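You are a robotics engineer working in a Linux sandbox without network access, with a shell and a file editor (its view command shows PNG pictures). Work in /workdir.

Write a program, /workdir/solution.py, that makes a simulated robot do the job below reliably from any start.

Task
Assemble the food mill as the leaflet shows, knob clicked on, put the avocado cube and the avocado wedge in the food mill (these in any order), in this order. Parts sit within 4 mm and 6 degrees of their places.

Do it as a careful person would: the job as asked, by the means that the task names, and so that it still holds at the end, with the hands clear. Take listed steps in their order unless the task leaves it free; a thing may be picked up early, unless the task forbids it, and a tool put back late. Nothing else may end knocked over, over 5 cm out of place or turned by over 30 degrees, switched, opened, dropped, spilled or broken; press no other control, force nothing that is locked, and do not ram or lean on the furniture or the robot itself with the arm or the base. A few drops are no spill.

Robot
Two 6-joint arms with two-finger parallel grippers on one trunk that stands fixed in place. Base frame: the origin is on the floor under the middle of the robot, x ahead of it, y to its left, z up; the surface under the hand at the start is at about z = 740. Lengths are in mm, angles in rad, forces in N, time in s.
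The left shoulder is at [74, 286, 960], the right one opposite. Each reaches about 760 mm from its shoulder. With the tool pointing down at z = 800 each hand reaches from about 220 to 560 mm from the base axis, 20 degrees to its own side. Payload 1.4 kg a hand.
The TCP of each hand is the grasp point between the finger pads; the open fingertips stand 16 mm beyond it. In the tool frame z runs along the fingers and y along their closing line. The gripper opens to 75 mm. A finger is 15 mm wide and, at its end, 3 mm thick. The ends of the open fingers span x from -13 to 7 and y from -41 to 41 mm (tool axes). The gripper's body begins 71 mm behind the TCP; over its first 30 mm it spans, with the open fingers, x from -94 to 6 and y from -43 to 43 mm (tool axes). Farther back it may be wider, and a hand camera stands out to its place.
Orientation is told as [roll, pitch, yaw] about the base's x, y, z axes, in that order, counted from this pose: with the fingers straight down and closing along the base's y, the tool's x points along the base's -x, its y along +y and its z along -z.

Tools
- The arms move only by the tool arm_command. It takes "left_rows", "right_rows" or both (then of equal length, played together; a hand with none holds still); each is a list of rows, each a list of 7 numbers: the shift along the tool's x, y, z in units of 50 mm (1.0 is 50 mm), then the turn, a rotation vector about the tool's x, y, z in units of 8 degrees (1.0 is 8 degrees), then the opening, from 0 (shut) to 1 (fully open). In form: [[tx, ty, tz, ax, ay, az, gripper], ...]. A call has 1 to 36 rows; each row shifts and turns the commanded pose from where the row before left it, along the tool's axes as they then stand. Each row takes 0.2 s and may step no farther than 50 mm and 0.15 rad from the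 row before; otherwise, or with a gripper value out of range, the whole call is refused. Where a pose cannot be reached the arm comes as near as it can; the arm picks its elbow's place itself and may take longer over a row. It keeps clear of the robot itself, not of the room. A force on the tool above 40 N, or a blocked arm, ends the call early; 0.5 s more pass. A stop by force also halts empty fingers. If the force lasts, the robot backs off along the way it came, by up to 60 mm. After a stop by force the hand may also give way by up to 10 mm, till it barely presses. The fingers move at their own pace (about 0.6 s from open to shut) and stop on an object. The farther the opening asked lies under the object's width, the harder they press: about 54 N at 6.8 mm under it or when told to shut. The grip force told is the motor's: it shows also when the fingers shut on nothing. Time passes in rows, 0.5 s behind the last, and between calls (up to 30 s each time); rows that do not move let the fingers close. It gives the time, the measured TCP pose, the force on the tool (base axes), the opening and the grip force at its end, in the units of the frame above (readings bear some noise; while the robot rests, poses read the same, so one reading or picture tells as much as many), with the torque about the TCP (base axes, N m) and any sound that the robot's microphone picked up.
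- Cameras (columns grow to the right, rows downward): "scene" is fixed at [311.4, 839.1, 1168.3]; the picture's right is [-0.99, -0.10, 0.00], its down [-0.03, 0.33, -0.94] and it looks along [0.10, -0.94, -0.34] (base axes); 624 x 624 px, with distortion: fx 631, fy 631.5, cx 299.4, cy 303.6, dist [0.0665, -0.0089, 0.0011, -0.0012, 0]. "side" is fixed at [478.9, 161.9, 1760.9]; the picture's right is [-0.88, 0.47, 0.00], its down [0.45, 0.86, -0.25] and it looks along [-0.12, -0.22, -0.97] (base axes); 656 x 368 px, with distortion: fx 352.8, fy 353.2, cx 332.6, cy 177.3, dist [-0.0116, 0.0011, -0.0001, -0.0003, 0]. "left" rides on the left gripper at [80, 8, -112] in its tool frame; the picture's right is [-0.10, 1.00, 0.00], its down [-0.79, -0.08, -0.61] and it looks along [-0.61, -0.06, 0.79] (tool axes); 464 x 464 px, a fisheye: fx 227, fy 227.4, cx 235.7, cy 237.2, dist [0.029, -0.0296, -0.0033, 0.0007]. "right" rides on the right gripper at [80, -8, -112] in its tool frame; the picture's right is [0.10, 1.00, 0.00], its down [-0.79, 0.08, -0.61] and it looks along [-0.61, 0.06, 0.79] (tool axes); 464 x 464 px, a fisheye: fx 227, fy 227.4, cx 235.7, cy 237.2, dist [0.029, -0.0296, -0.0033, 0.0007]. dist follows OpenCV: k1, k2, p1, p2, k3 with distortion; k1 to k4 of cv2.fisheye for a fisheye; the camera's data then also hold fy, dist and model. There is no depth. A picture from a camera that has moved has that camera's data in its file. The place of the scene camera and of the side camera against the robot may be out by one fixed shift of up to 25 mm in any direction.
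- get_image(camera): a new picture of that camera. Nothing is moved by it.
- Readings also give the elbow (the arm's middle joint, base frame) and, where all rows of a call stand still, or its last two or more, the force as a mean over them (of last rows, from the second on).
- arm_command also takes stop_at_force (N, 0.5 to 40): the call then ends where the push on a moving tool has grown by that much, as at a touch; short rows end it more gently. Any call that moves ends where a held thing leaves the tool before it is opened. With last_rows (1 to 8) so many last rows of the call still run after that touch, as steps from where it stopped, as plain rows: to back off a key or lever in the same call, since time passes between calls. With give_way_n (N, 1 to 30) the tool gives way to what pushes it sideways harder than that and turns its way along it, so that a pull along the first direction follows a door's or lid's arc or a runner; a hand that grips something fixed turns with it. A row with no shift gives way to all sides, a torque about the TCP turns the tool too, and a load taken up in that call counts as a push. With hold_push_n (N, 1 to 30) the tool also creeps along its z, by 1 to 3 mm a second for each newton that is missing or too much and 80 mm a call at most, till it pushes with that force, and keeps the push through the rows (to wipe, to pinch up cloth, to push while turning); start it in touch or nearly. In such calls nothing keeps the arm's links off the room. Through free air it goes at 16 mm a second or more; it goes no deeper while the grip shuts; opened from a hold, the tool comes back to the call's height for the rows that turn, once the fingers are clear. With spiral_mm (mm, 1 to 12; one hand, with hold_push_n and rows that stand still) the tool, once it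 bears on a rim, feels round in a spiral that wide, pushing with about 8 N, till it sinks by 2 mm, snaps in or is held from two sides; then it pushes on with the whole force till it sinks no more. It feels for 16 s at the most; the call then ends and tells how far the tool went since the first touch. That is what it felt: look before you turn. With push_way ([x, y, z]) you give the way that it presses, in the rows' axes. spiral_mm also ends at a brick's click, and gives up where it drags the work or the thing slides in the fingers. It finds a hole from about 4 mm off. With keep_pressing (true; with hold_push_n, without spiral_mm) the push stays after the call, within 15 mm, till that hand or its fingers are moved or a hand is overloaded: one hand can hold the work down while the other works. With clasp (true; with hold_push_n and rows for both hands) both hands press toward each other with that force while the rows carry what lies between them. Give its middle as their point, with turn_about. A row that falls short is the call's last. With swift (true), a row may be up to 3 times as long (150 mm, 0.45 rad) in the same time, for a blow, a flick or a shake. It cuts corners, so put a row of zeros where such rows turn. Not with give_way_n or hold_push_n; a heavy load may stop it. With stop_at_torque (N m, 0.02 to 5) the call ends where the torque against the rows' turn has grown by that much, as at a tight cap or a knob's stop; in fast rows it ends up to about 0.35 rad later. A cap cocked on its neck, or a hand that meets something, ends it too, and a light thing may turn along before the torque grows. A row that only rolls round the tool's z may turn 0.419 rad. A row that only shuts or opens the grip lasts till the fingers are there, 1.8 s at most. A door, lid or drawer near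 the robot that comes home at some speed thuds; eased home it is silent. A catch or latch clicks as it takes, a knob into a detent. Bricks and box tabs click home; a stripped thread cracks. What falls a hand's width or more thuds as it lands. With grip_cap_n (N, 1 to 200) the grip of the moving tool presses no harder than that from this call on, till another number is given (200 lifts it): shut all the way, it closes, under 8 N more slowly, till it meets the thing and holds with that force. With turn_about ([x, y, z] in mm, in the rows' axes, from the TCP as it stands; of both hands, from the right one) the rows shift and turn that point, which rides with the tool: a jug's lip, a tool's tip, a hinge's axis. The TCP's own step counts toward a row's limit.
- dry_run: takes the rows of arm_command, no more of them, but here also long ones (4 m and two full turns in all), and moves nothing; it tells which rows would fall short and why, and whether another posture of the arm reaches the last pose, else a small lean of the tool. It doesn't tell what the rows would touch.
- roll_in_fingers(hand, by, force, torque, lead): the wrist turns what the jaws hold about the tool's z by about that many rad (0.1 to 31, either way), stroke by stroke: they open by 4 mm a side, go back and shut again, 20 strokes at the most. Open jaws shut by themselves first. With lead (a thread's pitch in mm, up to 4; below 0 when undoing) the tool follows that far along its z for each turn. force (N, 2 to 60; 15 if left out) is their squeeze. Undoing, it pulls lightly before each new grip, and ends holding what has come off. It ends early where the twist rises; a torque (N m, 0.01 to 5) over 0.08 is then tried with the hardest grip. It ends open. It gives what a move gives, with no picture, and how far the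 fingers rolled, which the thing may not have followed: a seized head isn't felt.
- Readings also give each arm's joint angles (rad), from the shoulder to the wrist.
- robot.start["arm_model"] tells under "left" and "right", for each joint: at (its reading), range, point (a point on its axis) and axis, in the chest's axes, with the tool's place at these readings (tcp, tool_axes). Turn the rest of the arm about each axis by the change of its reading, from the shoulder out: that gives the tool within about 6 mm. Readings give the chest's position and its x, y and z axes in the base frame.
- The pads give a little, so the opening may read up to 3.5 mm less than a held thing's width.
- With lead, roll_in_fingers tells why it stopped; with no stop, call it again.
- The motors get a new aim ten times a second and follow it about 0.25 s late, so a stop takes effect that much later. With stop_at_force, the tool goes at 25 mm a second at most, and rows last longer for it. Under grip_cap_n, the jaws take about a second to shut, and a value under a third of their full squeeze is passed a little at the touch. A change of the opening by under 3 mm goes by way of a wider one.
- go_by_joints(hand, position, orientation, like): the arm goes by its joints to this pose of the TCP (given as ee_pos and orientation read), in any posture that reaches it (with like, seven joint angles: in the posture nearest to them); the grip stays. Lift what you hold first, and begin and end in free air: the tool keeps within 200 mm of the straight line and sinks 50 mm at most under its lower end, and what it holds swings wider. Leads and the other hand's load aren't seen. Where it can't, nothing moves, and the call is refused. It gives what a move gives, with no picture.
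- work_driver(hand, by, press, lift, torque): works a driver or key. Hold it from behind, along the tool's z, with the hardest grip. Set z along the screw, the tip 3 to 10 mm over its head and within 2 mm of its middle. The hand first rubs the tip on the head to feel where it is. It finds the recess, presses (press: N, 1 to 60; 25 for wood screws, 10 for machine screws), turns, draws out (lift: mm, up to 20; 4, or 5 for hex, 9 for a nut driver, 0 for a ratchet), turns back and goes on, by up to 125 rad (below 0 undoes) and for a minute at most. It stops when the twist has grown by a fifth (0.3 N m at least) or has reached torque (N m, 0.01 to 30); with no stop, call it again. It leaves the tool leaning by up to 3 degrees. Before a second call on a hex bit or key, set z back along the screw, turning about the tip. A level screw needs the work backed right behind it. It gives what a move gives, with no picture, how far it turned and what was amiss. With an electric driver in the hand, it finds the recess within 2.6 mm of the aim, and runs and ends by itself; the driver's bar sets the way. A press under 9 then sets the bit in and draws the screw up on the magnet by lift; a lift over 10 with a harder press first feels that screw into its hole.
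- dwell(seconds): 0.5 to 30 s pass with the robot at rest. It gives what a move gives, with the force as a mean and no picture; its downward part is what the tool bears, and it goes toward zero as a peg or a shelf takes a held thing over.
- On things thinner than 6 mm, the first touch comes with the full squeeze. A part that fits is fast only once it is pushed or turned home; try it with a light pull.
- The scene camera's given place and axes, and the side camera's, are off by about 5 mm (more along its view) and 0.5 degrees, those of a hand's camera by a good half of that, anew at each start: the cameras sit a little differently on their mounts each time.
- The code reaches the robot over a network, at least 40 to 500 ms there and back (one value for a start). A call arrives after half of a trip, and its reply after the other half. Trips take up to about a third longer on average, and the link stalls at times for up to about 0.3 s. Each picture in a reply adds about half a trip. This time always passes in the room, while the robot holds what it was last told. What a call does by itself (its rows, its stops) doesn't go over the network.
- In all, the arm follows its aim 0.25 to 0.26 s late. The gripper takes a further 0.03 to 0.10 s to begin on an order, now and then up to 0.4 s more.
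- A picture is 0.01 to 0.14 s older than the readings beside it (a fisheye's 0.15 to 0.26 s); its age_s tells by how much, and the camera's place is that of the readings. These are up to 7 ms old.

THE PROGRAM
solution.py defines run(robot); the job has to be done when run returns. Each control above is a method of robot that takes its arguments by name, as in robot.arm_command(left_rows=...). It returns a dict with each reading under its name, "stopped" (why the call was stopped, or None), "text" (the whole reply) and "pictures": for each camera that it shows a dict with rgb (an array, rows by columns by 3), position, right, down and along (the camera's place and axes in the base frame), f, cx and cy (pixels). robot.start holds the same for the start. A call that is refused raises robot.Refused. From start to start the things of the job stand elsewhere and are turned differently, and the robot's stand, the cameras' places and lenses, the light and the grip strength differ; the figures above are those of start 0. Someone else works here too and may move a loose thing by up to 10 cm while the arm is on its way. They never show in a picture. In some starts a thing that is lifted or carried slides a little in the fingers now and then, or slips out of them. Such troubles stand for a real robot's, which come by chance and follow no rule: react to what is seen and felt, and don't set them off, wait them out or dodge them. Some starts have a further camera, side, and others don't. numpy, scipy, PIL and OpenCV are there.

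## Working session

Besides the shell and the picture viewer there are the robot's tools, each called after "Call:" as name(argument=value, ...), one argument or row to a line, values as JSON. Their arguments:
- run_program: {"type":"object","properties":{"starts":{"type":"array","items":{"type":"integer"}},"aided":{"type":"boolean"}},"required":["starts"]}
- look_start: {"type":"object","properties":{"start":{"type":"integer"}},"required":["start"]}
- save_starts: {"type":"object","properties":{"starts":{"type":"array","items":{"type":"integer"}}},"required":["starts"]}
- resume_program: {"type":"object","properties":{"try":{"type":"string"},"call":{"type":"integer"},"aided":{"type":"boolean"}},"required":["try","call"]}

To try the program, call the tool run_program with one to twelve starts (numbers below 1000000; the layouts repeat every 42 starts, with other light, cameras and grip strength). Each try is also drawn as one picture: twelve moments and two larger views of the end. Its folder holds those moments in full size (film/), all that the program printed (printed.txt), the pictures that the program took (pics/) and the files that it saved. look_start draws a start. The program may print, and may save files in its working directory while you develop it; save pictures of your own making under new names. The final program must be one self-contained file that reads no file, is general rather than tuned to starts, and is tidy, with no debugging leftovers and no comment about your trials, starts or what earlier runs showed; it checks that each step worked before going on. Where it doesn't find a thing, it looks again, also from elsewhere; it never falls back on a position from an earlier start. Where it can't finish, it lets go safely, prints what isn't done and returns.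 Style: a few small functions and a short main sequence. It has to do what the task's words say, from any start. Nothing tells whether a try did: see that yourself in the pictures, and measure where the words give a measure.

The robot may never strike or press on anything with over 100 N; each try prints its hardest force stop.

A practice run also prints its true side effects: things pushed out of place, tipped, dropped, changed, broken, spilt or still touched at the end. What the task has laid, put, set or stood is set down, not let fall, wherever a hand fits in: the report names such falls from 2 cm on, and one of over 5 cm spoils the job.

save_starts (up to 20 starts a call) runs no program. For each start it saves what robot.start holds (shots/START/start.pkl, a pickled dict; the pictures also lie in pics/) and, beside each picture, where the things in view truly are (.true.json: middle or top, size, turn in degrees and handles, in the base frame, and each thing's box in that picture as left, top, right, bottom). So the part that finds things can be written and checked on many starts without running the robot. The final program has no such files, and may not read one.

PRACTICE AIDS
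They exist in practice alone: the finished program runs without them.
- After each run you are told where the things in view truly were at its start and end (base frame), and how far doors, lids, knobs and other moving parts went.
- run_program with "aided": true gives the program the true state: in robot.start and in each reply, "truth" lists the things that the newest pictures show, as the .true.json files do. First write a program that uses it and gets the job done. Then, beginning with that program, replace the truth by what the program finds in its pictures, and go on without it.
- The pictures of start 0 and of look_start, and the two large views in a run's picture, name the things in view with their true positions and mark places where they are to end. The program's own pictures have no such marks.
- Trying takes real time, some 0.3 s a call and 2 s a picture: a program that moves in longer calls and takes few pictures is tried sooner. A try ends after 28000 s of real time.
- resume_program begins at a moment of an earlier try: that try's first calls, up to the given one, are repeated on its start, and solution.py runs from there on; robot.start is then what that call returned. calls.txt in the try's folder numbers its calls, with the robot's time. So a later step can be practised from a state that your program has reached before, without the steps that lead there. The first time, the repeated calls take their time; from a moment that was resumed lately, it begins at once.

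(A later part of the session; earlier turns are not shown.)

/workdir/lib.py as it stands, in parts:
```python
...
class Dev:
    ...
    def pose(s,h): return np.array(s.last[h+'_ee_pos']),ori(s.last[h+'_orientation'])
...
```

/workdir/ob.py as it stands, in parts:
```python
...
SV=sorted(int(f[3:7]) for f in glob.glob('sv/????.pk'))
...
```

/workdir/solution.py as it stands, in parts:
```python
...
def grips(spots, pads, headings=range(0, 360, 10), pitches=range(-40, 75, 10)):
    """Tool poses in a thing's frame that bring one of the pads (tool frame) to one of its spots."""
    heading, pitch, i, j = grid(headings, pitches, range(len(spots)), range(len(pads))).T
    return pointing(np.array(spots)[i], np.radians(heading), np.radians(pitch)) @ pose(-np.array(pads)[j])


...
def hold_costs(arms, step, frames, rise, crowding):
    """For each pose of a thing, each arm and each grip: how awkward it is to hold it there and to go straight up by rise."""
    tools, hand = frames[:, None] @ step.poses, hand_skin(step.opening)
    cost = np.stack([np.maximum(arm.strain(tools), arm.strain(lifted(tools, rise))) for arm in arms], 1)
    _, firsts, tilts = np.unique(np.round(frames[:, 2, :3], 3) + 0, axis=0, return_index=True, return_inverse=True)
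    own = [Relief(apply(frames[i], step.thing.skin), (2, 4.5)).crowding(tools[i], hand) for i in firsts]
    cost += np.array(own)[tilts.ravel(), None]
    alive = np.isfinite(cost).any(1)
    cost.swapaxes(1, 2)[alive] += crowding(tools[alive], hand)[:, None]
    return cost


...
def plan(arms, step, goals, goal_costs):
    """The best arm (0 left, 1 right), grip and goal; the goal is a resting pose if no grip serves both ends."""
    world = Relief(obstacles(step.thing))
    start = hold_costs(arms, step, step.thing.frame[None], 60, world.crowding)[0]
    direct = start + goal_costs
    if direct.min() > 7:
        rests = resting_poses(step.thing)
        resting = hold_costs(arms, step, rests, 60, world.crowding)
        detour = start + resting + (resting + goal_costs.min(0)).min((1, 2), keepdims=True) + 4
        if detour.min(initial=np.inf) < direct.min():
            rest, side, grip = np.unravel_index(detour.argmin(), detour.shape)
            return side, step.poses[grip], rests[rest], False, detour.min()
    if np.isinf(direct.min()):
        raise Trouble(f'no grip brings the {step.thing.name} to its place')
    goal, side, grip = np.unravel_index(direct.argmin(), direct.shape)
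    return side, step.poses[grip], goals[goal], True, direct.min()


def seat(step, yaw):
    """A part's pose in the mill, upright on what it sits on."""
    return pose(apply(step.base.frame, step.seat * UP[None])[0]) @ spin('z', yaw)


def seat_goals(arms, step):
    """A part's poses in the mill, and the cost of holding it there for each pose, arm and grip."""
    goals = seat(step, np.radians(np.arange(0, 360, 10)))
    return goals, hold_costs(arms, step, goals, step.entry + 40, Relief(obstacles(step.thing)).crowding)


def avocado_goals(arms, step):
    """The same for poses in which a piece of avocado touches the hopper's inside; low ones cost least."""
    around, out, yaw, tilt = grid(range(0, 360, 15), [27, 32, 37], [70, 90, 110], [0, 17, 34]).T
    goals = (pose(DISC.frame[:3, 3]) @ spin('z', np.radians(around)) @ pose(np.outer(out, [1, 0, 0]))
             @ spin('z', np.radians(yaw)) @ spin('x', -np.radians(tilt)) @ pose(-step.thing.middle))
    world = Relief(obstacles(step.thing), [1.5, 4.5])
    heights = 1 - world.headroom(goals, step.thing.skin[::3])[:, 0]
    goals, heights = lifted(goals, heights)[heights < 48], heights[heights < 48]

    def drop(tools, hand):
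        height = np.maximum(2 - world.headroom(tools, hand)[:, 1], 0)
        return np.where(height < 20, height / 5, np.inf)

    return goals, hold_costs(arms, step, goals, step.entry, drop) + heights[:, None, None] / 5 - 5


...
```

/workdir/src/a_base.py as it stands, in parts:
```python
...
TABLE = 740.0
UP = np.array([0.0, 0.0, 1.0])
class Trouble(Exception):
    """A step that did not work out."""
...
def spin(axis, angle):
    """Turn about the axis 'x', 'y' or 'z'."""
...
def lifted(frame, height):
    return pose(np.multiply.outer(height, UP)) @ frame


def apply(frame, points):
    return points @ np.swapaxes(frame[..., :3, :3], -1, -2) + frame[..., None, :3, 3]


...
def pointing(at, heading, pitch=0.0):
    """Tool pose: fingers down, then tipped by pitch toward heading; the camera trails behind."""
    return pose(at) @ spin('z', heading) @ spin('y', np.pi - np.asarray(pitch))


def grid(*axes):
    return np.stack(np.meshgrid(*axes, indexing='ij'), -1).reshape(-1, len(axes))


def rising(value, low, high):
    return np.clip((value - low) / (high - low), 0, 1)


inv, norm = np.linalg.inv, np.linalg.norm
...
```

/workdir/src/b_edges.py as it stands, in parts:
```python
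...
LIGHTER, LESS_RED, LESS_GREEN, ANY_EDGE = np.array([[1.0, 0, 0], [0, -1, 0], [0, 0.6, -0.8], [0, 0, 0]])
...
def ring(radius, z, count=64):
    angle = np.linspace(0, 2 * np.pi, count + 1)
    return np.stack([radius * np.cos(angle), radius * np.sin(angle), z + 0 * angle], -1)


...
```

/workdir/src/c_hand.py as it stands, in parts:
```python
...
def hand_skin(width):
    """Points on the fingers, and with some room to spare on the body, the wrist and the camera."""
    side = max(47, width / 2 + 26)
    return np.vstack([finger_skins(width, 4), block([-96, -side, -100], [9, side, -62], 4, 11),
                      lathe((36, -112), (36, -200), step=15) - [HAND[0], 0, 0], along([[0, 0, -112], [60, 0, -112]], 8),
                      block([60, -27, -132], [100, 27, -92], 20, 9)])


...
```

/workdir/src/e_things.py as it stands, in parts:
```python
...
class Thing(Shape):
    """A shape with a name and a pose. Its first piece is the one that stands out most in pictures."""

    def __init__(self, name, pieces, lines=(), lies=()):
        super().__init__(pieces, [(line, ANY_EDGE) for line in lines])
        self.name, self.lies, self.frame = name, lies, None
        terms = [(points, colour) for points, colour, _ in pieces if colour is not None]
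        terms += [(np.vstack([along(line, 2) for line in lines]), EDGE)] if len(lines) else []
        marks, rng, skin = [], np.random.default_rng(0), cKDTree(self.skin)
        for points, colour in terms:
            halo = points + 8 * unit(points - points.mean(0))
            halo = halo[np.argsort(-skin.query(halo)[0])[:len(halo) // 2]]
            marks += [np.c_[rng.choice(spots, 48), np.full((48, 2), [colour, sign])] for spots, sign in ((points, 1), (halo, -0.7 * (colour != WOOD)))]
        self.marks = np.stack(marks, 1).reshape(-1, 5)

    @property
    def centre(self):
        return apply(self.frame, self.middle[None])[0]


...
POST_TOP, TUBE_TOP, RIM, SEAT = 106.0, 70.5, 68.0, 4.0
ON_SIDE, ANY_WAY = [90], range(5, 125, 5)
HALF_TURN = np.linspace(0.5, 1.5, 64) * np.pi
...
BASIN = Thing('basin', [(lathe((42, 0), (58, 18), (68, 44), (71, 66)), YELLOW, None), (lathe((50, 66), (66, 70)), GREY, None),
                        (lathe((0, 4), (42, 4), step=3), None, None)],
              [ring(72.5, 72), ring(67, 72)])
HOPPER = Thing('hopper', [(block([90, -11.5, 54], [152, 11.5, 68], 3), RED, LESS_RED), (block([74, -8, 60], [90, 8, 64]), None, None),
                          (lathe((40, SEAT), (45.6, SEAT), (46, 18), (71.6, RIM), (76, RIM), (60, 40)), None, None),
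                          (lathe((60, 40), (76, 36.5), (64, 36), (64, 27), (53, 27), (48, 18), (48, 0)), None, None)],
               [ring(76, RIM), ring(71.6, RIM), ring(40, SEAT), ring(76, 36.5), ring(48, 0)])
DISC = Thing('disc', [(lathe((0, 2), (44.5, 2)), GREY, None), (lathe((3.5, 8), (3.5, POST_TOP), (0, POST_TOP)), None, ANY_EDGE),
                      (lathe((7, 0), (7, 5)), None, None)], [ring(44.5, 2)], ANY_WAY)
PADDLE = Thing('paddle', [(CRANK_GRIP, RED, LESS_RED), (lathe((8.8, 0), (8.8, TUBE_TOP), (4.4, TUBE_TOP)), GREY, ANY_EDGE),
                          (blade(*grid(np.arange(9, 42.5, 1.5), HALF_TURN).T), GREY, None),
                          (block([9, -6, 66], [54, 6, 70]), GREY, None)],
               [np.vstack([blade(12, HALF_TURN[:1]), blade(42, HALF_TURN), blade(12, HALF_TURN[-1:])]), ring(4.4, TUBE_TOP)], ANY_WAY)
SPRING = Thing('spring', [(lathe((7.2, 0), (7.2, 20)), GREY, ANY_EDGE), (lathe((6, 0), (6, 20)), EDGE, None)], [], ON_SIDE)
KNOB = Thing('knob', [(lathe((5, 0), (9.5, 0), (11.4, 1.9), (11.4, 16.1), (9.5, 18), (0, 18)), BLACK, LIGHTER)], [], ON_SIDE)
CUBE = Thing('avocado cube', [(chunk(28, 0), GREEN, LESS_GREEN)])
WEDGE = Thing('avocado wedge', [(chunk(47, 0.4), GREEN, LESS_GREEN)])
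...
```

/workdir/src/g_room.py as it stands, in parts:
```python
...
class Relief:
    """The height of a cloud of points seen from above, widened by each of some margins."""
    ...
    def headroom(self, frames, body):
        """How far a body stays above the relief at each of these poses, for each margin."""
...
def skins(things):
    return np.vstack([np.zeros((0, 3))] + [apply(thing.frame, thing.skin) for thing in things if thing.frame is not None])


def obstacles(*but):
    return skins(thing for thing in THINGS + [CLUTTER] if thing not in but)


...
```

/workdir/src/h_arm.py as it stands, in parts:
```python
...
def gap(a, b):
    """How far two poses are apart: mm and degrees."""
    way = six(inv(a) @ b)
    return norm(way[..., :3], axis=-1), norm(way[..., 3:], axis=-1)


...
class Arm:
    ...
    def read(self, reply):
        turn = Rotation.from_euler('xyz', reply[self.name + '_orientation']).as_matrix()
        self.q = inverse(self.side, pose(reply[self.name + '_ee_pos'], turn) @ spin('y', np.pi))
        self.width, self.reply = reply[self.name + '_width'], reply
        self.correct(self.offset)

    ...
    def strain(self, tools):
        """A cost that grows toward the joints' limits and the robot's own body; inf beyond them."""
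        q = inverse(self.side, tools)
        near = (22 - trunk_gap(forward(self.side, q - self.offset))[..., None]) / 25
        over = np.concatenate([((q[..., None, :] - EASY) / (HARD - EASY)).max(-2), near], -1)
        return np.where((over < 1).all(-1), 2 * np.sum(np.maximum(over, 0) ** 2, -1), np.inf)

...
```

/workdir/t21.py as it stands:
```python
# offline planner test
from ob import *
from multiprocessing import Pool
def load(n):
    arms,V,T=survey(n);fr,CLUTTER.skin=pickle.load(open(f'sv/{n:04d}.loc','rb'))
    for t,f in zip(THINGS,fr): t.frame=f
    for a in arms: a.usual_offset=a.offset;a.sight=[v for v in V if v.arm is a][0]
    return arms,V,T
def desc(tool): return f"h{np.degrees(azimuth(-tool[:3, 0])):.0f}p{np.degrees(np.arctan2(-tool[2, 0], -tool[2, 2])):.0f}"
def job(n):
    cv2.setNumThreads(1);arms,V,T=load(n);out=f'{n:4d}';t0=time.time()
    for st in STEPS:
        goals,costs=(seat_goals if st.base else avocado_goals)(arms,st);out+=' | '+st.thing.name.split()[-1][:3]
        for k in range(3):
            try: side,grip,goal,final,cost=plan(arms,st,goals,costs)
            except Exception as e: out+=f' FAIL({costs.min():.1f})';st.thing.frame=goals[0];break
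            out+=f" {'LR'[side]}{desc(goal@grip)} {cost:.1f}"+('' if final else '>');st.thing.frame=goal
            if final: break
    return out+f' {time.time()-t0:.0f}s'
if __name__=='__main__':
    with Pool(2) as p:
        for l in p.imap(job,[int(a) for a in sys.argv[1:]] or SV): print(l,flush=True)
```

View /workdir/v/a.png

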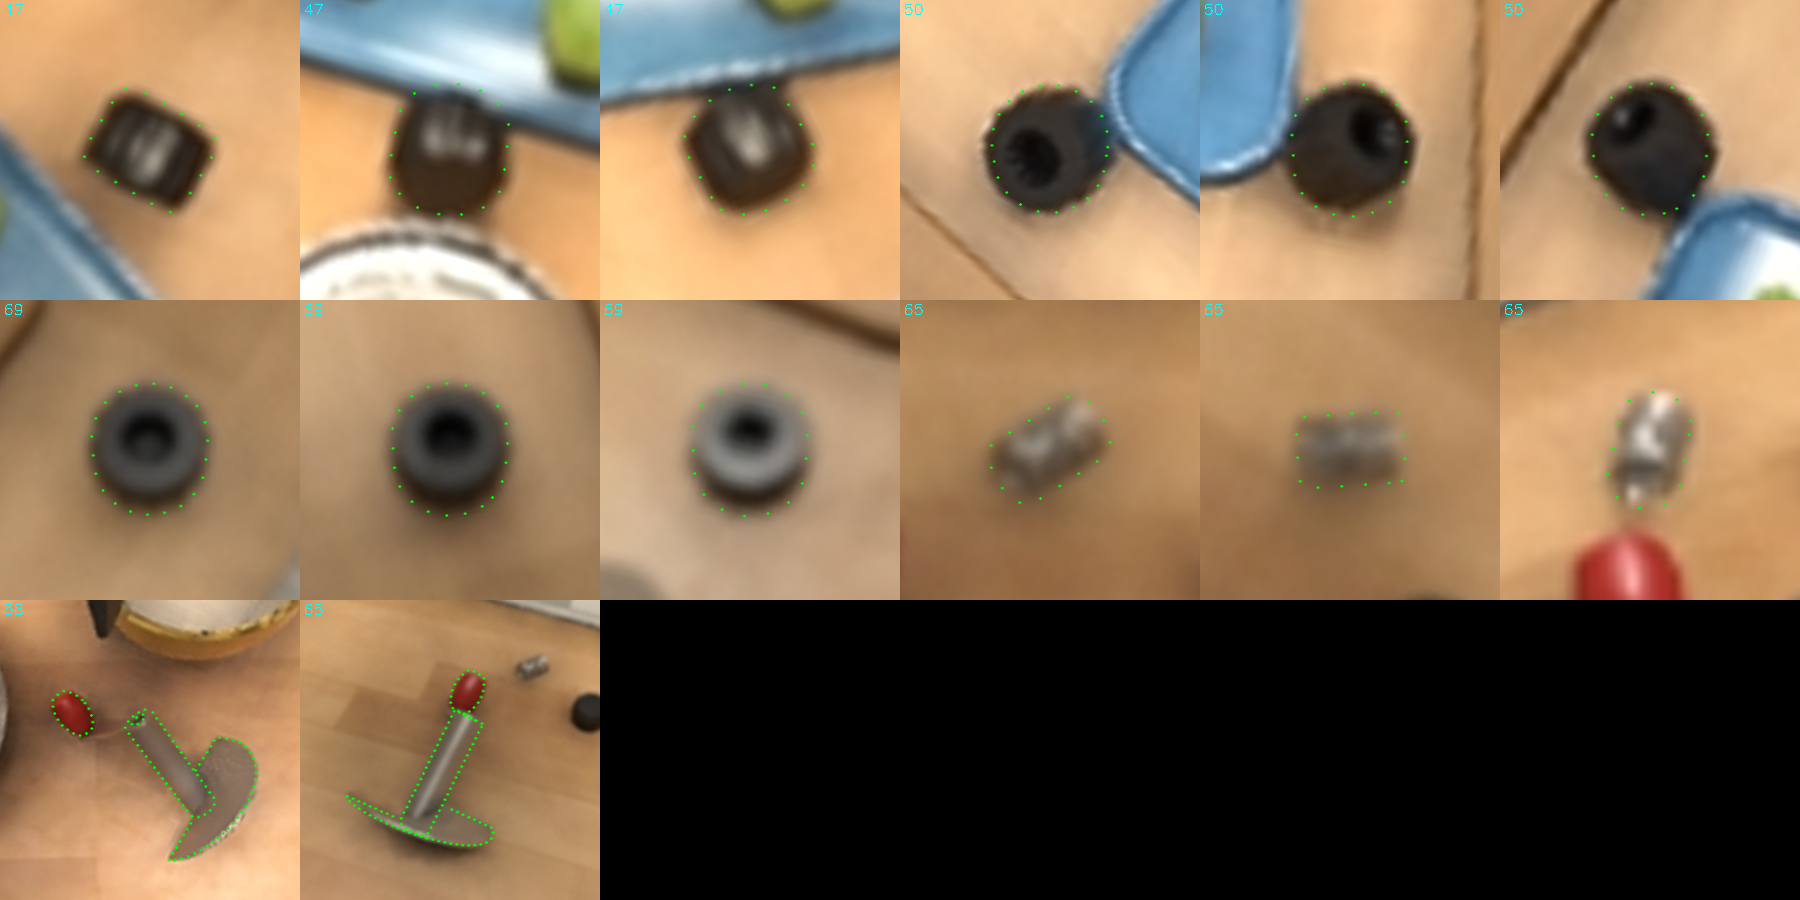

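```bash
cd /workdir && cp -r src src_old2 && python3 - <<'E'
from t21 import *
for n in SV:
    arms,V,T=load(n);u=PADDLE.frame[2,:3]
    if u[2]<.9: print(n,np.degrees([np.arccos(u[2]),np.arctan2(u[1],-u[0])]))
E
cat > src/i_plan.py <<'E'
# ---------------------------------------------------------------- choosing grips and poses

def grips(spots, pads, headings=range(0, 360, 10), pitches=np.r_[-40:70:5, 70:150:10]):
    """Tool poses in a thing's frame that bring one of the pads (tool frame) to one of its spots."""
    heading, pitch, i, j = grid(headings, pitches, range(len(spots)), range(len(pads))).T
    return pointing(np.array(spots)[i], np.radians(heading), np.radians(pitch)) @ pose(-np.array(pads)[j])


def end_grips(thing, pads):
    """Tool poses that take a round thing by its two ends."""
    return pose(thing.middle) @ spin('x', np.pi / 2) @ grips([(0, 0, 0)], pads, [0, 180], range(0, 360, 10))


class Handling:
    """How a thing is gripped (poses, opening, force) and how far the fingers must rise to clear it; what it sits
    on in the mill and how high; and from what height on it must be within a tolerance of its way in.
    doubt is a cost on the grips that each arm has tried."""

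    def __init__(self, thing, poses, opening, force, clear, base=None, seat=0, entry=RIM, tolerance=3):
        self.thing, self.poses, self.opening, self.force, self.clear = thing, np.vstack(poses), opening, force, clear
        self.base, self.seat, self.entry, self.tolerance = base, seat, entry, tolerance
        self.doubt = np.zeros((2, len(self.poses)))


BRINK, TIP, PAD, DEEP = (0, 0, 16), (0, 0, 12), (-1, 0, 9), (-4, 0, 4)
SLOPES = range(-40, 65, 10)
STEPS = [
    Handling(HOPPER, [grips([(102, 0, 61)], [DEEP], [0, 180])], 37, 200, 22, BASIN, 36, 18, 2),
    Handling(DISC, [grips([(0, 0, 96)], [DEEP]), grips([(0, 0, 72)], [PAD], pitches=range(50, 150, 10))], 21, 200, 25, HOPPER, SEAT, 16, 2),
    Handling(PADDLE, [grips([(0, 0, 44), (0, 0, 54)], [DEEP])], 32, 200, 55, DISC, 5, POST_TOP - 5, 1.2),
    Handling(SPRING, [grips([(0, 0, 16.5)], [TIP]), end_grips(SPRING, [TIP])], 30, 20, 18, DISC, 5 + TUBE_TOP, POST_TOP - 5 - TUBE_TOP, 1.5),
    Handling(KNOB, [grips([(0, 0, 12)], [PAD, TIP]), grips([(0, 0, 7)], [PAD], pitches=range(100, 270, 10)), end_grips(KNOB, [PAD, TIP, BRINK])],
             37, 200, 18, DISC, 94, POST_TOP - 94, 1.4),
    Handling(WEDGE, [grips([(0, -7, 16), (0, 7, 16)], [PAD], [90, 270], SLOPES)], 36, 12, 22),
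    Handling(CUBE, [grips([(0, 0, 16)], [PAD], range(0, 360, 90), SLOPES)], 39, 12, 22)]


def span(thing, grip):
    """How thick a thing is between the pads."""
    x, y, z = apply(inv(grip), thing.skin).T
    return np.ptp(y[(np.abs(x + 2) < 9) & (np.abs(z - 6) < 9)])


def hold_costs(arms, step, poses, frames, rise, crowding):
    """For each pose of a thing, each arm and each grip: how awkward it is to hold it there and to go straight up by rise."""
    tools, hand = frames[:, None] @ poses, hand_skin(step.opening)
    _, firsts, tilts = np.unique(np.round(frames[:, 2, :3], 3) + 0, axis=0, return_index=True, return_inverse=True)
    own = np.array([Relief(apply(frames[i], step.thing.skin), (2, 4.5)).crowding(tools[i], hand) for i in firsts])
    own = own[tilts.ravel()] + 4 * tools[..., 2, 1] ** 2 + 0.5 * tools[..., 2, 2] + 0.5
    cost, alive = np.full(own.shape + (len(arms),), np.inf), np.isfinite(own)
    cost[alive] = np.stack([np.maximum(arm.strain(tools[alive]), arm.strain(lifted(tools[alive], rise))) for arm in arms], -1)
    alive = np.isfinite(cost).any(-1)
    cost[alive] += (own[alive] + crowding(tools[alive], hand))[:, None]
    return cost.swapaxes(1, 2)


def resting_poses(thing):
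    """Poses in which a thing can be put down on the way: at the roomiest spot of each stretch of the counter."""
    spots = grid(np.arange(270, 500, 15), np.arange(-260, 260, 13), [TABLE]).reshape(-1, 5, 8, 3).swapaxes(0, 1).reshape(5, -1, 3)
    room = cKDTree(obstacles(thing)[::3, :2]).query(spots[..., :2])[0]
    spots = spots[range(5), room.argmax(1)][room.max(1) > min(thing.size + 8, room.max() - 1)]
    tilt, roll = np.radians(thing.rests).T
    turns = (spin('z', np.radians(np.arange(0, 360, 30)))[:, None] @ spin('y', tilt) @ spin('z', roll)).reshape(-1, 4, 4)
    points = apply(turns, thing.skin[::3])
    return (pose(spots[:, None] - np.c_[points.mean(1)[:, :2], points[..., 2].min(1)]) @ turns).reshape(-1, 4, 4)


def detour(arms, step, start, goal_costs, crowding):
    """Cost, arm, grip and resting pose of the best move after which a thing can be gripped anew."""
    firsts, seconds = np.argsort(start.min(0))[:60], np.isfinite(goal_costs).any((0, 1))
    rests = resting_poses(step.thing)
    costs = start[:, firsts] + hold_costs(arms, step, step.poses[firsts], rests, 60, crowding)
    best = np.argsort(costs.min((1, 2)))[:300]
    rests, costs = rests[best], costs[best]
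    onward = hold_costs(arms, step, step.poses[seconds], rests, 60, crowding) + goal_costs.min(0)[:, seconds]
    costs += onward.min((1, 2), keepdims=True, initial=30) + (5 if step.base else 12)
    rest, side, grip = np.unravel_index(costs.argmin(), costs.shape)
    return costs.min(), side, firsts[grip], rests[rest]


def plan(arms, step):
    """The best arm, grip and goal, and whether that goal is in the mill or a place to rest on the way."""
    goals, goal_costs = (seat_goals if step.base else avocado_goals)(arms, step)
    crowding = Relief(obstacles(step.thing)).crowding
    start = hold_costs(arms, step, step.poses, step.thing.frame[None], 60, crowding)[0] + step.doubt
    direct = start + goal_costs
    goal, side, grip = np.unravel_index(direct.argmin(), direct.shape)
    options = [(direct.min(), side, grip, goals[goal])]
    if direct.min() > 7:
        options.append(detour(arms, step, start, goal_costs, crowding))
    cost, side, grip, goal = best = min(options, key=lambda option: option[0])
    if np.isinf(cost) or np.isinf(goal_costs.min()):
        raise Trouble(f'no grip brings the {step.thing.name} to its place')
    step.doubt[side] += 2 * (gap(step.poses[grip], step.poses)[1] < 25)
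    return arms[side], step.poses[grip], goal, best is options[0], cost


def seat(step, yaw=0.0):
    """A part's pose in the mill, upright on what it sits on."""
    return pose(apply(step.base.frame, step.seat * UP[None])[0]) @ spin('z', yaw)


def seat_goals(arms, step):
    """A part's poses in the mill, and the cost of holding it there for each pose, arm and grip."""
    goals = seat(step, np.radians(np.arange(0, 360, 10)))
    costs = hold_costs(arms, step, step.poses, goals, step.entry + 40, Relief(obstacles(step.thing)).crowding)
    if step.thing is HOPPER:  # its handle must not overhang what is still to be fetched
        waiting = cKDTree(skins(later.thing for later in STEPS[1:])[:, :2])
        costs += 5 * rising(waiting.query(apply(goals, np.array([[135, 0, 0]]))[:, :, :2])[0], 130, 20)[..., None]
    return goals, costs


def drop_heights(world, tools, hand):
    """How far above these poses a hand has to stay."""
    return np.maximum(2 - world.headroom(tools, hand)[..., 1], 0)


def avocado_goals(arms, step):
    """The same for poses in which a piece of avocado touches the hopper's inside; low ones cost least."""
    around, out, yaw, tilt = grid(range(0, 360, 15), [27, 32, 37], [70, 90, 110], [0, 17, 34]).T
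    goals = (pose(DISC.frame[:3, 3]) @ spin('z', np.radians(around)) @ pose(np.outer(out, [1, 0, 0]))
             @ spin('z', np.radians(yaw)) @ spin('x', -np.radians(tilt)))
    goals = (goals[:, None] @ spin('z', np.array([0, np.pi])) @ pose(-step.thing.middle)).reshape(-1, 4, 4)
    world = Relief(obstacles(step.thing), [1.5, 4.5])
    heights = 1 - world.headroom(goals, step.thing.skin[::3])[:, 0]
    goals, heights = lifted(goals, heights)[heights < 48], heights[heights < 48]

    def drop(tools, hand):
        height = drop_heights(world, tools, hand)
        return np.where(height < 30, height / 5 + np.maximum(height - 12, 0), np.inf)

    return goals, hold_costs(arms, step, step.poses, goals, step.entry, drop) + heights[:, None, None] / 5 - 5


E
sed -n '/^def arm_skin/,$p' src_old2/i_plan.py >> src/i_plan.py
python3 - <<'E'
s=open('src/e_things.py').read()
s=s.replace('''    """A shape with a name and a pose. Its first piece is the one that stands out most in pictures."""

    def __init__(self, name, pieces, lines=(), lies=()):''','''    """A shape with a name and a pose. Its first piece is the one that stands out most in pictures.
    lies are the tilts that it may be found at, besides upright; rests the tilts and rolls at which it stays put."""

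    def __init__(self, name, pieces, lines=(), lies=(), rests=((0, 0),)):''')
s=s.replace("self.name, self.lies, self.frame = name, lies, None","self.name, self.lies, self.rests, self.frame = name, lies, rests, None")
s=s.replace("ON_SIDE, ANY_WAY = [90], range(5, 125, 5)","ANY_WAY, END_OR_SIDE = range(5, 125, 5), [(0, 0), *grid([90], range(0, 360, 10))]")
s=s.replace("ring(4.4, TUBE_TOP)], ANY_WAY)","ring(4.4, TUBE_TOP)],\n               ANY_WAY, [(56, 0)])")
s=s.replace("EDGE, None)], [], ON_SIDE)","EDGE, None)], [], [90], END_OR_SIDE)")
s=s.replace("BLACK, LIGHTER)], [], ON_SIDE)","BLACK, LIGHTER)],\n             [], [25, 40, 55, 70, 90, 90, 90], END_OR_SIDE)")
open('src/e_things.py','w').write(s)
s=open('src/h_arm.py').read()
s=s.replace("""        return np.where((over < 1).all(-1), 2 * np.sum(np.maximum(over, 0) ** 2, -1), np.inf)""","""        return np.where((over < 1).all(-1), 2 * np.sum(np.maximum(over, 0) ** 2, -1) + 0.4 * (q[..., 1] - 0.4) ** 2, np.inf)""")
open('src/h_arm.py','w').write(s)
s=open('t21.py').read()
i=s.index("        goals,costs=");j=s.index("    return out+")
s=s[:i]+"""        out+=' | '+st.thing.name.split()[-1][:3];st.doubt[:]=0
        for k in range(3):
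            try: arm,grip,goal,final,cost=plan(arms,st)
            except Trouble as e:
                goals,costs=(seat_goals if st.base else avocado_goals)(arms,st);out+=f' FAIL({costs.min():.1f})';st.thing.frame=goals[0];break
            out+=f" {arm.name[0].upper()}{desc(goal@grip)} {cost:.1f}"+('' if final else '>');st.thing.frame=goal
            if final: break
"""+s[j:]
open('t21.py','w').write(s)
E
export OMP_NUM_THREADS=1 OPENBLAS_NUM_THREADS=1; python3 t21.py
```

```text
50 [54.64 27.96]
51 [62.4 23. ]
58 [56.2 29. ]
59 [68.28 41.54]
65 [54.14 27.42]
67 [49.13 33.97]
69 [55.55 28.75]
73 [55.3 27.9]
126 [49.07 34.32]
   3 | hop Lh-120p10 0.4 | dis Rh30p35 0.2 | pad Rh50p20 0.5 | spr Rh50p20 0.5 | kno Rh50p20 0.2 | wed FAIL(2.5) | cub Rh90p40 21.3> Lh-105p7 2.4 31s
   6 | hop Lh30p10 0.2 | dis Rh50p30 0.2 | pad Lh-30p15 0.5 | spr Rh50p30 0.6 | kno Lh70p-20 1.0 | wed FAIL(2.7) | cub Rh60p30 19.9> Lh-45p20 0.7 32s
  18 | hop Lh40p25 0.2 | dis Rh40p35 0.3 | pad Lh-30p25 0.6 | spr Lh-30p20 0.6 | kno Rh40p35 0.5 | wed Lh-105p24 5.0 | cub Lh-15p10 3.9 20s
  47 | hop Lh70p-20 0.5 | dis Rh50p35 0.3 | pad Lh-70p20 0.6 | spr Lh20p20 0.6 | kno Lh-60p30 6.6> Rh70p70 1.0 | wed Lh-45p6 2.8 | cub Rh30p20 2.7 38s
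  50 | hop Lh-60p5 0.0 | dis Rh40p20 0.1 | pad Lh-30p55 3.8 | spr Lh-50p45 0.9 | kno Rh40p15 0.8 | wed Rh90p24 4.0 | cub Rh-0p0 5.0 19s
  51 | hop Lh-50p5 0.0 | dis Rh40p35 0.3 | pad Rh50p70 3.9 | spr Lh-30p20 0.5 | kno Lh-70p40 0.5 | wed Lh-60p14 6.1 | cub Rh30p20 1.2 21s
  58 | hop Lh40p15 0.1 | dis Rh50p35 0.2 | pad Rh125p46 13.9> Rh50p50 0.7 | spr Rh50p40 0.7 | kno Lh20p25 0.3 | wed FAIL(2.5) | cub Lh-0p20 0.1 25s
  59 | hop Lh-40p10 1.5 | dis Rh30p25 0.1 | pad FAIL(0.5) | spr Rh30p30 0.6 | kno Rh60p45 0.6 | wed Rh-0p6 4.7 | cub Rh90p17 4.5 17s
  65 | hop Lh-50p10 0.1 | dis Rh80p35 0.3 | pad FAIL(0.1) | spr FAIL(0.4) | kno Rh70p40 0.5 | wed Rh-0p-4 3.8 | cub Rh105p7 2.5 35s
  67 | hop Lh40p20 0.6 | dis Lh-30p15 0.1 | pad Rh90p55 4.0 | spr Lh-30p15 0.5 | kno Rh50p35 0.2 | wed Lh-60p17 4.7 | cub Lh-0p-30 20.5> Rh30p23 1.2 22s
  69 | hop Lh-70p20 0.7 | dis Rh30p40 0.4 | pad Rh0p45 3.4 | spr Rh30p40 0.7 | kno Rh30p40 0.3 | wed Lh-30p33 5.1 | cub Rh60p30 2.1 16s
  73 | hop Lh-130p10 0.2 | dis Rh10p35 0.3 | pad Rh70p65 3.9 | spr Rh50p20 0.9 | kno Rh50p20 0.1 | wed Lh-0p16 3.4 | cub Lh-45p30 8.5 29s
  77 | hop Lh-40p15 0.3 | dis Rh30p40 0.3 | pad Rh80p40 0.3 | spr Rh30p30 0.6 | kno Rh0p50 1.7 | wed Rh-0p34 5.5 | cub Rh60p20 0.5 19s
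  86 | hop Lh-30p10 0.3 | dis Rh40p35 0.3 | pad Rh40p35 0.6 | spr Rh80p10 8.9> Lh-30p30 0.6 | kno Lh-30p30 0.2 | wed Rh-85p-13 9.0 | cub Rh-15p30 2.8 33s
 126 | hop Lh-90p5 1.2 | dis Rh40p25 0.2 | pad Rh90p50 3.5 | spr Rh-70p-40 2.0 | kno Lh-10p40 0.3 | wed Rh-10p14 4.7 | cub Rh75p0 10.5 23s
```

```bash
cd /workdir; ls; wc -l src/*.py; cat build.py; cat dbg.py; cat r1.py
```

```text
G.pkl
__pycache__
ba.py
build.py
cam.py
conv.py
dbg.py
dev.py
geo.py
lib.py
ob.py
offl.py
p1.py
p2.py
p3.py
p4.py
p5.py
p6.py
p7.py
pics
q1.py
q10.py
q11.py
q2.py
q3.py
q4.py
q5.py
q6.py
q7.py
q8.py
q9.py
q9b.py
r1.py
rec.py
rr.py
runs
sh.py
sheet.py
shots
solution.py
src
src_old1
src_old2
start0
sv
t1.py
t10.py
t11.py
t12.py
t2.py
t20.py
t21.py
t3.py
t4.py
t5.py
t6.py
t7.py
t8.py
t9.py
tab.py
v
x1.py
x2.py
x3.py
  207 src/a_base.py
  139 src/b_edges.py
   54 src/c_hand.py
  135 src/d_map.py
   64 src/e_things.py
  121 src/f_search.py
   54 src/g_room.py
  134 src/h_arm.py
  156 src/i_plan.py
  112 src/j_look.py
  118 src/k_steps.py
 1294 total
import glob,sys
s='\n\n'.join(open(f).read().rstrip()+'\n' for f in sorted(glob.glob('/workdir/src/*.py')))
for f in sys.argv[1:]: s+='\n\n'+open(f).read()
open('/workdir/solution.py','w').write(s);print(len(s.splitlines()),'lines')
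# development harness: recording, overlays, state for resuming
import pickle, time, traceback, os, json, functools
np.set_printoptions(precision=1, suppress=True, linewidth=200)
NAMES = dict(zip([t.name for t in THINGS], ['yellow pudding basin', 'mill hopper', 'blue tasting dish', 'oak peg board', 'sieve disc', 'crank paddle', 'avocado wedge', 'avocado cube', 'lock knob', 'coil spring']))
LOG = open('log.txt', 'w', buffering=1)
def note(*a): print(f'[{D.n} {D.t:.0f}s]', *a, file=LOG)
class D: n = 0; t = 0; truth = {}; k = 0; arms = []
class Recorder:
    def __init__(s, robot): s.robot, s.start, s.Refused = robot, robot.start, robot.Refused; s.f = open('rec.pk', 'wb')
    def __getattr__(s, name):
        if name.startswith('__'): raise AttributeError(name)
        def call(**k):
            r = getattr(s.robot, name)(**k); D.n += 1; D.t = r.get('t', D.t)
            for t in r.get('truth') or []: D.truth[t['name']] = t
            if r.get('stopped'): note('STOPPED', r['stopped'])
            for l in r.get('text', '').split('\n') if name == 'arm_command' else []:
                if l.split(':')[0].replace('right_', '').replace('left_', '') not in ('t', 'ee_pos', 'orientation', 'wrist_force', 'torque', 'width', 'finger_force', 'joint angles', 'elbow', 'chest position', 'chest axes', 'mean force', 'truth') and 'joints allow' not in l: note('TEXT', l[:300])
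            if name == 'dry_run' and 'short' in r['text']: note('DRY', r['text'][:120])
            pickle.dump((D.n, name, k, {a: b for a, b in r.items() if a != 'pictures'}), s.f); s.f.flush()
            return r
        return call
def tr(th):
    t = D.truth.get(NAMES[th.name]); b = D.truth.get(NAMES['basin'])
    return f"T{np.array(t['centre'])} y{t['yaw']:.0f} t{t['tilt']}" if t else ''
def tiltof(F): return np.degrees(np.arccos(np.clip(F[2, 2], -1, 1)))
def draw(view, items, size=400, pad=14, text='', focus=None):
    Dp = depth_picture(view, np.vstack([apply(f, s.skin) for s, f in items]))
    P = [apply(f, s.outline(view, f, 2.0)[:, :3]) for s, f in items]
    A = view.project(apply(items[0][1], items[0][0].skin[::5]))
    P = [view.project(p[visible(view, p, Dp)]) for p in P]
    c = (A.min(0) + A.max(0)) / 2; r = min(232, max(45, (A.max(0) - A.min(0)).max() / 2 + pad)); k = size / 2 / r
    M = np.array([[k, 0, size / 2 - k * c[0]], [0, k, size / 2 - k * c[1]]])
    im = cv2.warpAffine(view.rgb, M, (size, size), flags=cv2.INTER_CUBIC)
    for p, col in zip(P, [(0, 255, 0), (0, 80, 255), (255, 0, 255), (0, 255, 255), (255, 255, 0), (255, 0, 0), (255, 255, 255)] * 3):
        for u in p @ M[:, :2].T + M[:, 2]: cv2.circle(im, (int(u[0] * 4), int(u[1] * 4)), 3, col, -1, cv2.LINE_AA, 2)
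    cv2.putText(im, text, (3, 14), 0, 0.5, (0, 255, 255), 1)
    return im
_fit = fit
def fit(shapes, views, place, *a, **k):
    out = _fit(shapes, views, place, *a, **k); D.last = (shapes, views, place, out); return out
def packview(v): return {**{k: x for k, x in v.__dict__.items() if k in ('width', 'play', 'q', 'error', 'frame', 'eye', 'tool', 'focal', 'centre', 'lens')}, 'arm': v.arm.name, 'rgb': cv2.imencode('.png', v.rgb)[1], 'clear': cv2.imencode('.png', v.clear)[1]}
def state():
    return dict(n=D.n, frames=[t.frame for t in THINGS], clutter=CLUTTER.skin.astype(np.float32), arms=[{k: (v.name if k == 'load' and v else v) for k, v in a.__dict__.items() if k not in ('robot', 'other', 'reply', 'sight')} | {'sight': packview(a.sight) if hasattr(a, 'sight') else None} for a in D.arms])
def unpack(d, arms):
    v = View.__new__(View); v.__dict__.update(d); v.arm = arms[d['arm'] == 'right']; v.rgb = cv2.imdecode(d['rgb'], -1); v.clear = cv2.imdecode(d['clear'], -1); return v
def restore(S, arms):
    for t, f in zip(THINGS, S['frames']): t.frame = f
    if 'clutter' in S: CLUTTER.skin = S['clutter']
    for a, d in zip(arms, S['arms']):
        a.__dict__.update(d); a.load = next((t for t in THINGS if t.name == d['load']), None); a.sight = d.get('sight') and unpack(d['sight'], arms)
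_observe = observe
def observe(spreads, views, *a, **k):
    before = {t: t.frame for t in spreads}; D.k += 1; tb = [v.tool[:3, 3] for v in views]
    pickle.dump((dict(state(), clutter=np.zeros((1, 3))), {t.name: s for t, s in spreads.items()}, [packview(v) for v in views], dict(D.truth)), open(f'o{D.k:03d}.pk', 'wb'))
    out = _observe(spreads, views, *a, **k); shapes, vs, place, (x, hits, counts) = D.last
    cv2.imwrite(f'o{D.k:03d}.jpg', np.hstack([draw(v, [(s, s.frame) for i, s in enumerate(shapes)], text=f'{D.k} {v.arm.name}') for j, v in list(enumerate(vs))[-2:]])[..., ::-1])
    th = shapes[0]; rel = th.frame[:3, 3] - (DISC.frame[:3, 3] if DISC in shapes[1:] else shapes[-1].frame[:3, 3])
    note(f'o{D.k}', th.name, 'moved', th.centre - apply(before[th], th.middle[None])[0], 'drift', *[v.tool[:3, 3] - t for v, t in zip(views, tb) if v.play], f'tilt{tiltof(th.frame):.1f}', f'rel{rel}' if len(shapes) > 1 else f'z{th.frame[2, 3]:.1f}', ' '.join(f'{s.name[:3]}' + '/'.join(f'{h / (c + 1e-9):.2f}({c:.0f})' for h, c in zip(hits[i], counts[i])) for i, s in enumerate(shapes[:1] + shapes[1:]) if i == 0 or i == len(shapes) - 1), tr(th))
    return out
def traced(f, show):
    @functools.wraps(f)
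    def g(*a, **k):
        out = f(*a, **k); m = show(out, *a, **k)
        if m: note(m)
        return out
    return g
def force(a): return np.array(a.reply.get(a.name + '_mean force', a.reply[a.name + '_wrist_force']))
#(Arm.settle, lambda o, a, t, *x, **k: f'  settle {a.tool[:3, 3] - t[:3, 3]} {gap(a.tool, t)[1]:.1f}deg F{force(a)}')
Arm.shift = traced(Arm.shift, lambda o, a, t, *x, **k: f'    shift {a.tool[:3, 3] - t[:3, 3]} z{a.tool[2, 3]:.1f} lag{forward(a.side, a.q)[:3, 3] - a.aim[:3, 3]} F{force(a)} w{a.width}')
Arm.travel = traced(Arm.travel, lambda o, a, t, *x, **k: f'  travel {a.name} {t[:3, 3]} off {a.tool[:3, 3] - t[:3, 3]} {gap(a.tool, t)[1]:.1f}deg' if norm(a.tool[:3, 3] - t[:3, 3]) > 9 or a.load else '')
Arm.set_fingers = traced(Arm.set_fingers, lambda o, a, *x, **k: f"  fingers {a.width} {a.reply[a.name + '_finger_force']}N")
def desc(side, tool): return f"h{np.degrees(azimuth(-tool[:3, 0])):.0f} p{np.degrees(np.arctan2(-tool[2, 0], -tool[2, 2])):.0f} q{inverse(side, tool)}"
plan = traced(plan, lambda o, arms, st, *x: f'PLAN {st.thing.name} {"LR"[o[0]]} {desc(2 * o[0] - 1, st.thing.frame @ o[1])} -> {desc(2 * o[0] - 1, o[2] @ o[1])} {o[3:]}')
best_move = traced(best_move, lambda o, th, *x: f'  best_move {th[0].name} {apply(o, th[0].centre[None])[0] - th[0].centre}')
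_init = Arm.__init__
def init(a, *x): _init(a, *x); D.arms.append(a)
Arm.__init__ = init
_bring = bring
def bring(arms, step, *a):
    pickle.dump(state(), open(f'state{D.n}.pk', 'wb')); note('==== BRING', step.thing.name); return _bring(arms, step, *a)
_locate = locate
def locate(views, *a):
    pickle.dump((state(), [packview(v) for v in views], dict(D.truth)), open(f'survey{D.n}.pk', 'wb')); out = _locate(views, *a)
    for t in THINGS: note('  found', t.name, t.centre, f'{tiltof(t.frame):.0f}', tr(t))
    return out
_run = run
def run(robot):
    robot = Recorder(robot)
    try: (resumed if 'resumed' in globals() else _run)(robot)
    except Exception: note(traceback.format_exc()); print(traceback.format_exc()[-300:])
    pickle.dump(state(), open(f'state{D.n}.pk', 'wb'))
def revive(robot, path):
    arms = [Arm.__new__(Arm), Arm.__new__(Arm)]; S = pickle.load(open('/workdir/runs/' + path, 'rb')); restore(S, arms); D.n = S['n']; D.arms = arms
    for a, o in zip(arms, arms[::-1]): a.robot, a.other = robot, o
    r = robot.dwell(seconds=0.5)
    for a in arms: a.read(r)
    return arms
def resumed(robot):
    arms = revive(robot, '015_start18/state187.pk')
    frames, CLUTTER.skin = pickle.load(open('/workdir/sv/0018.loc', 'rb'))
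    KNOB.frame = frames[THINGS.index(KNOB)]
    for step in STEPS[4:5]:
        bring(arms, step)
```

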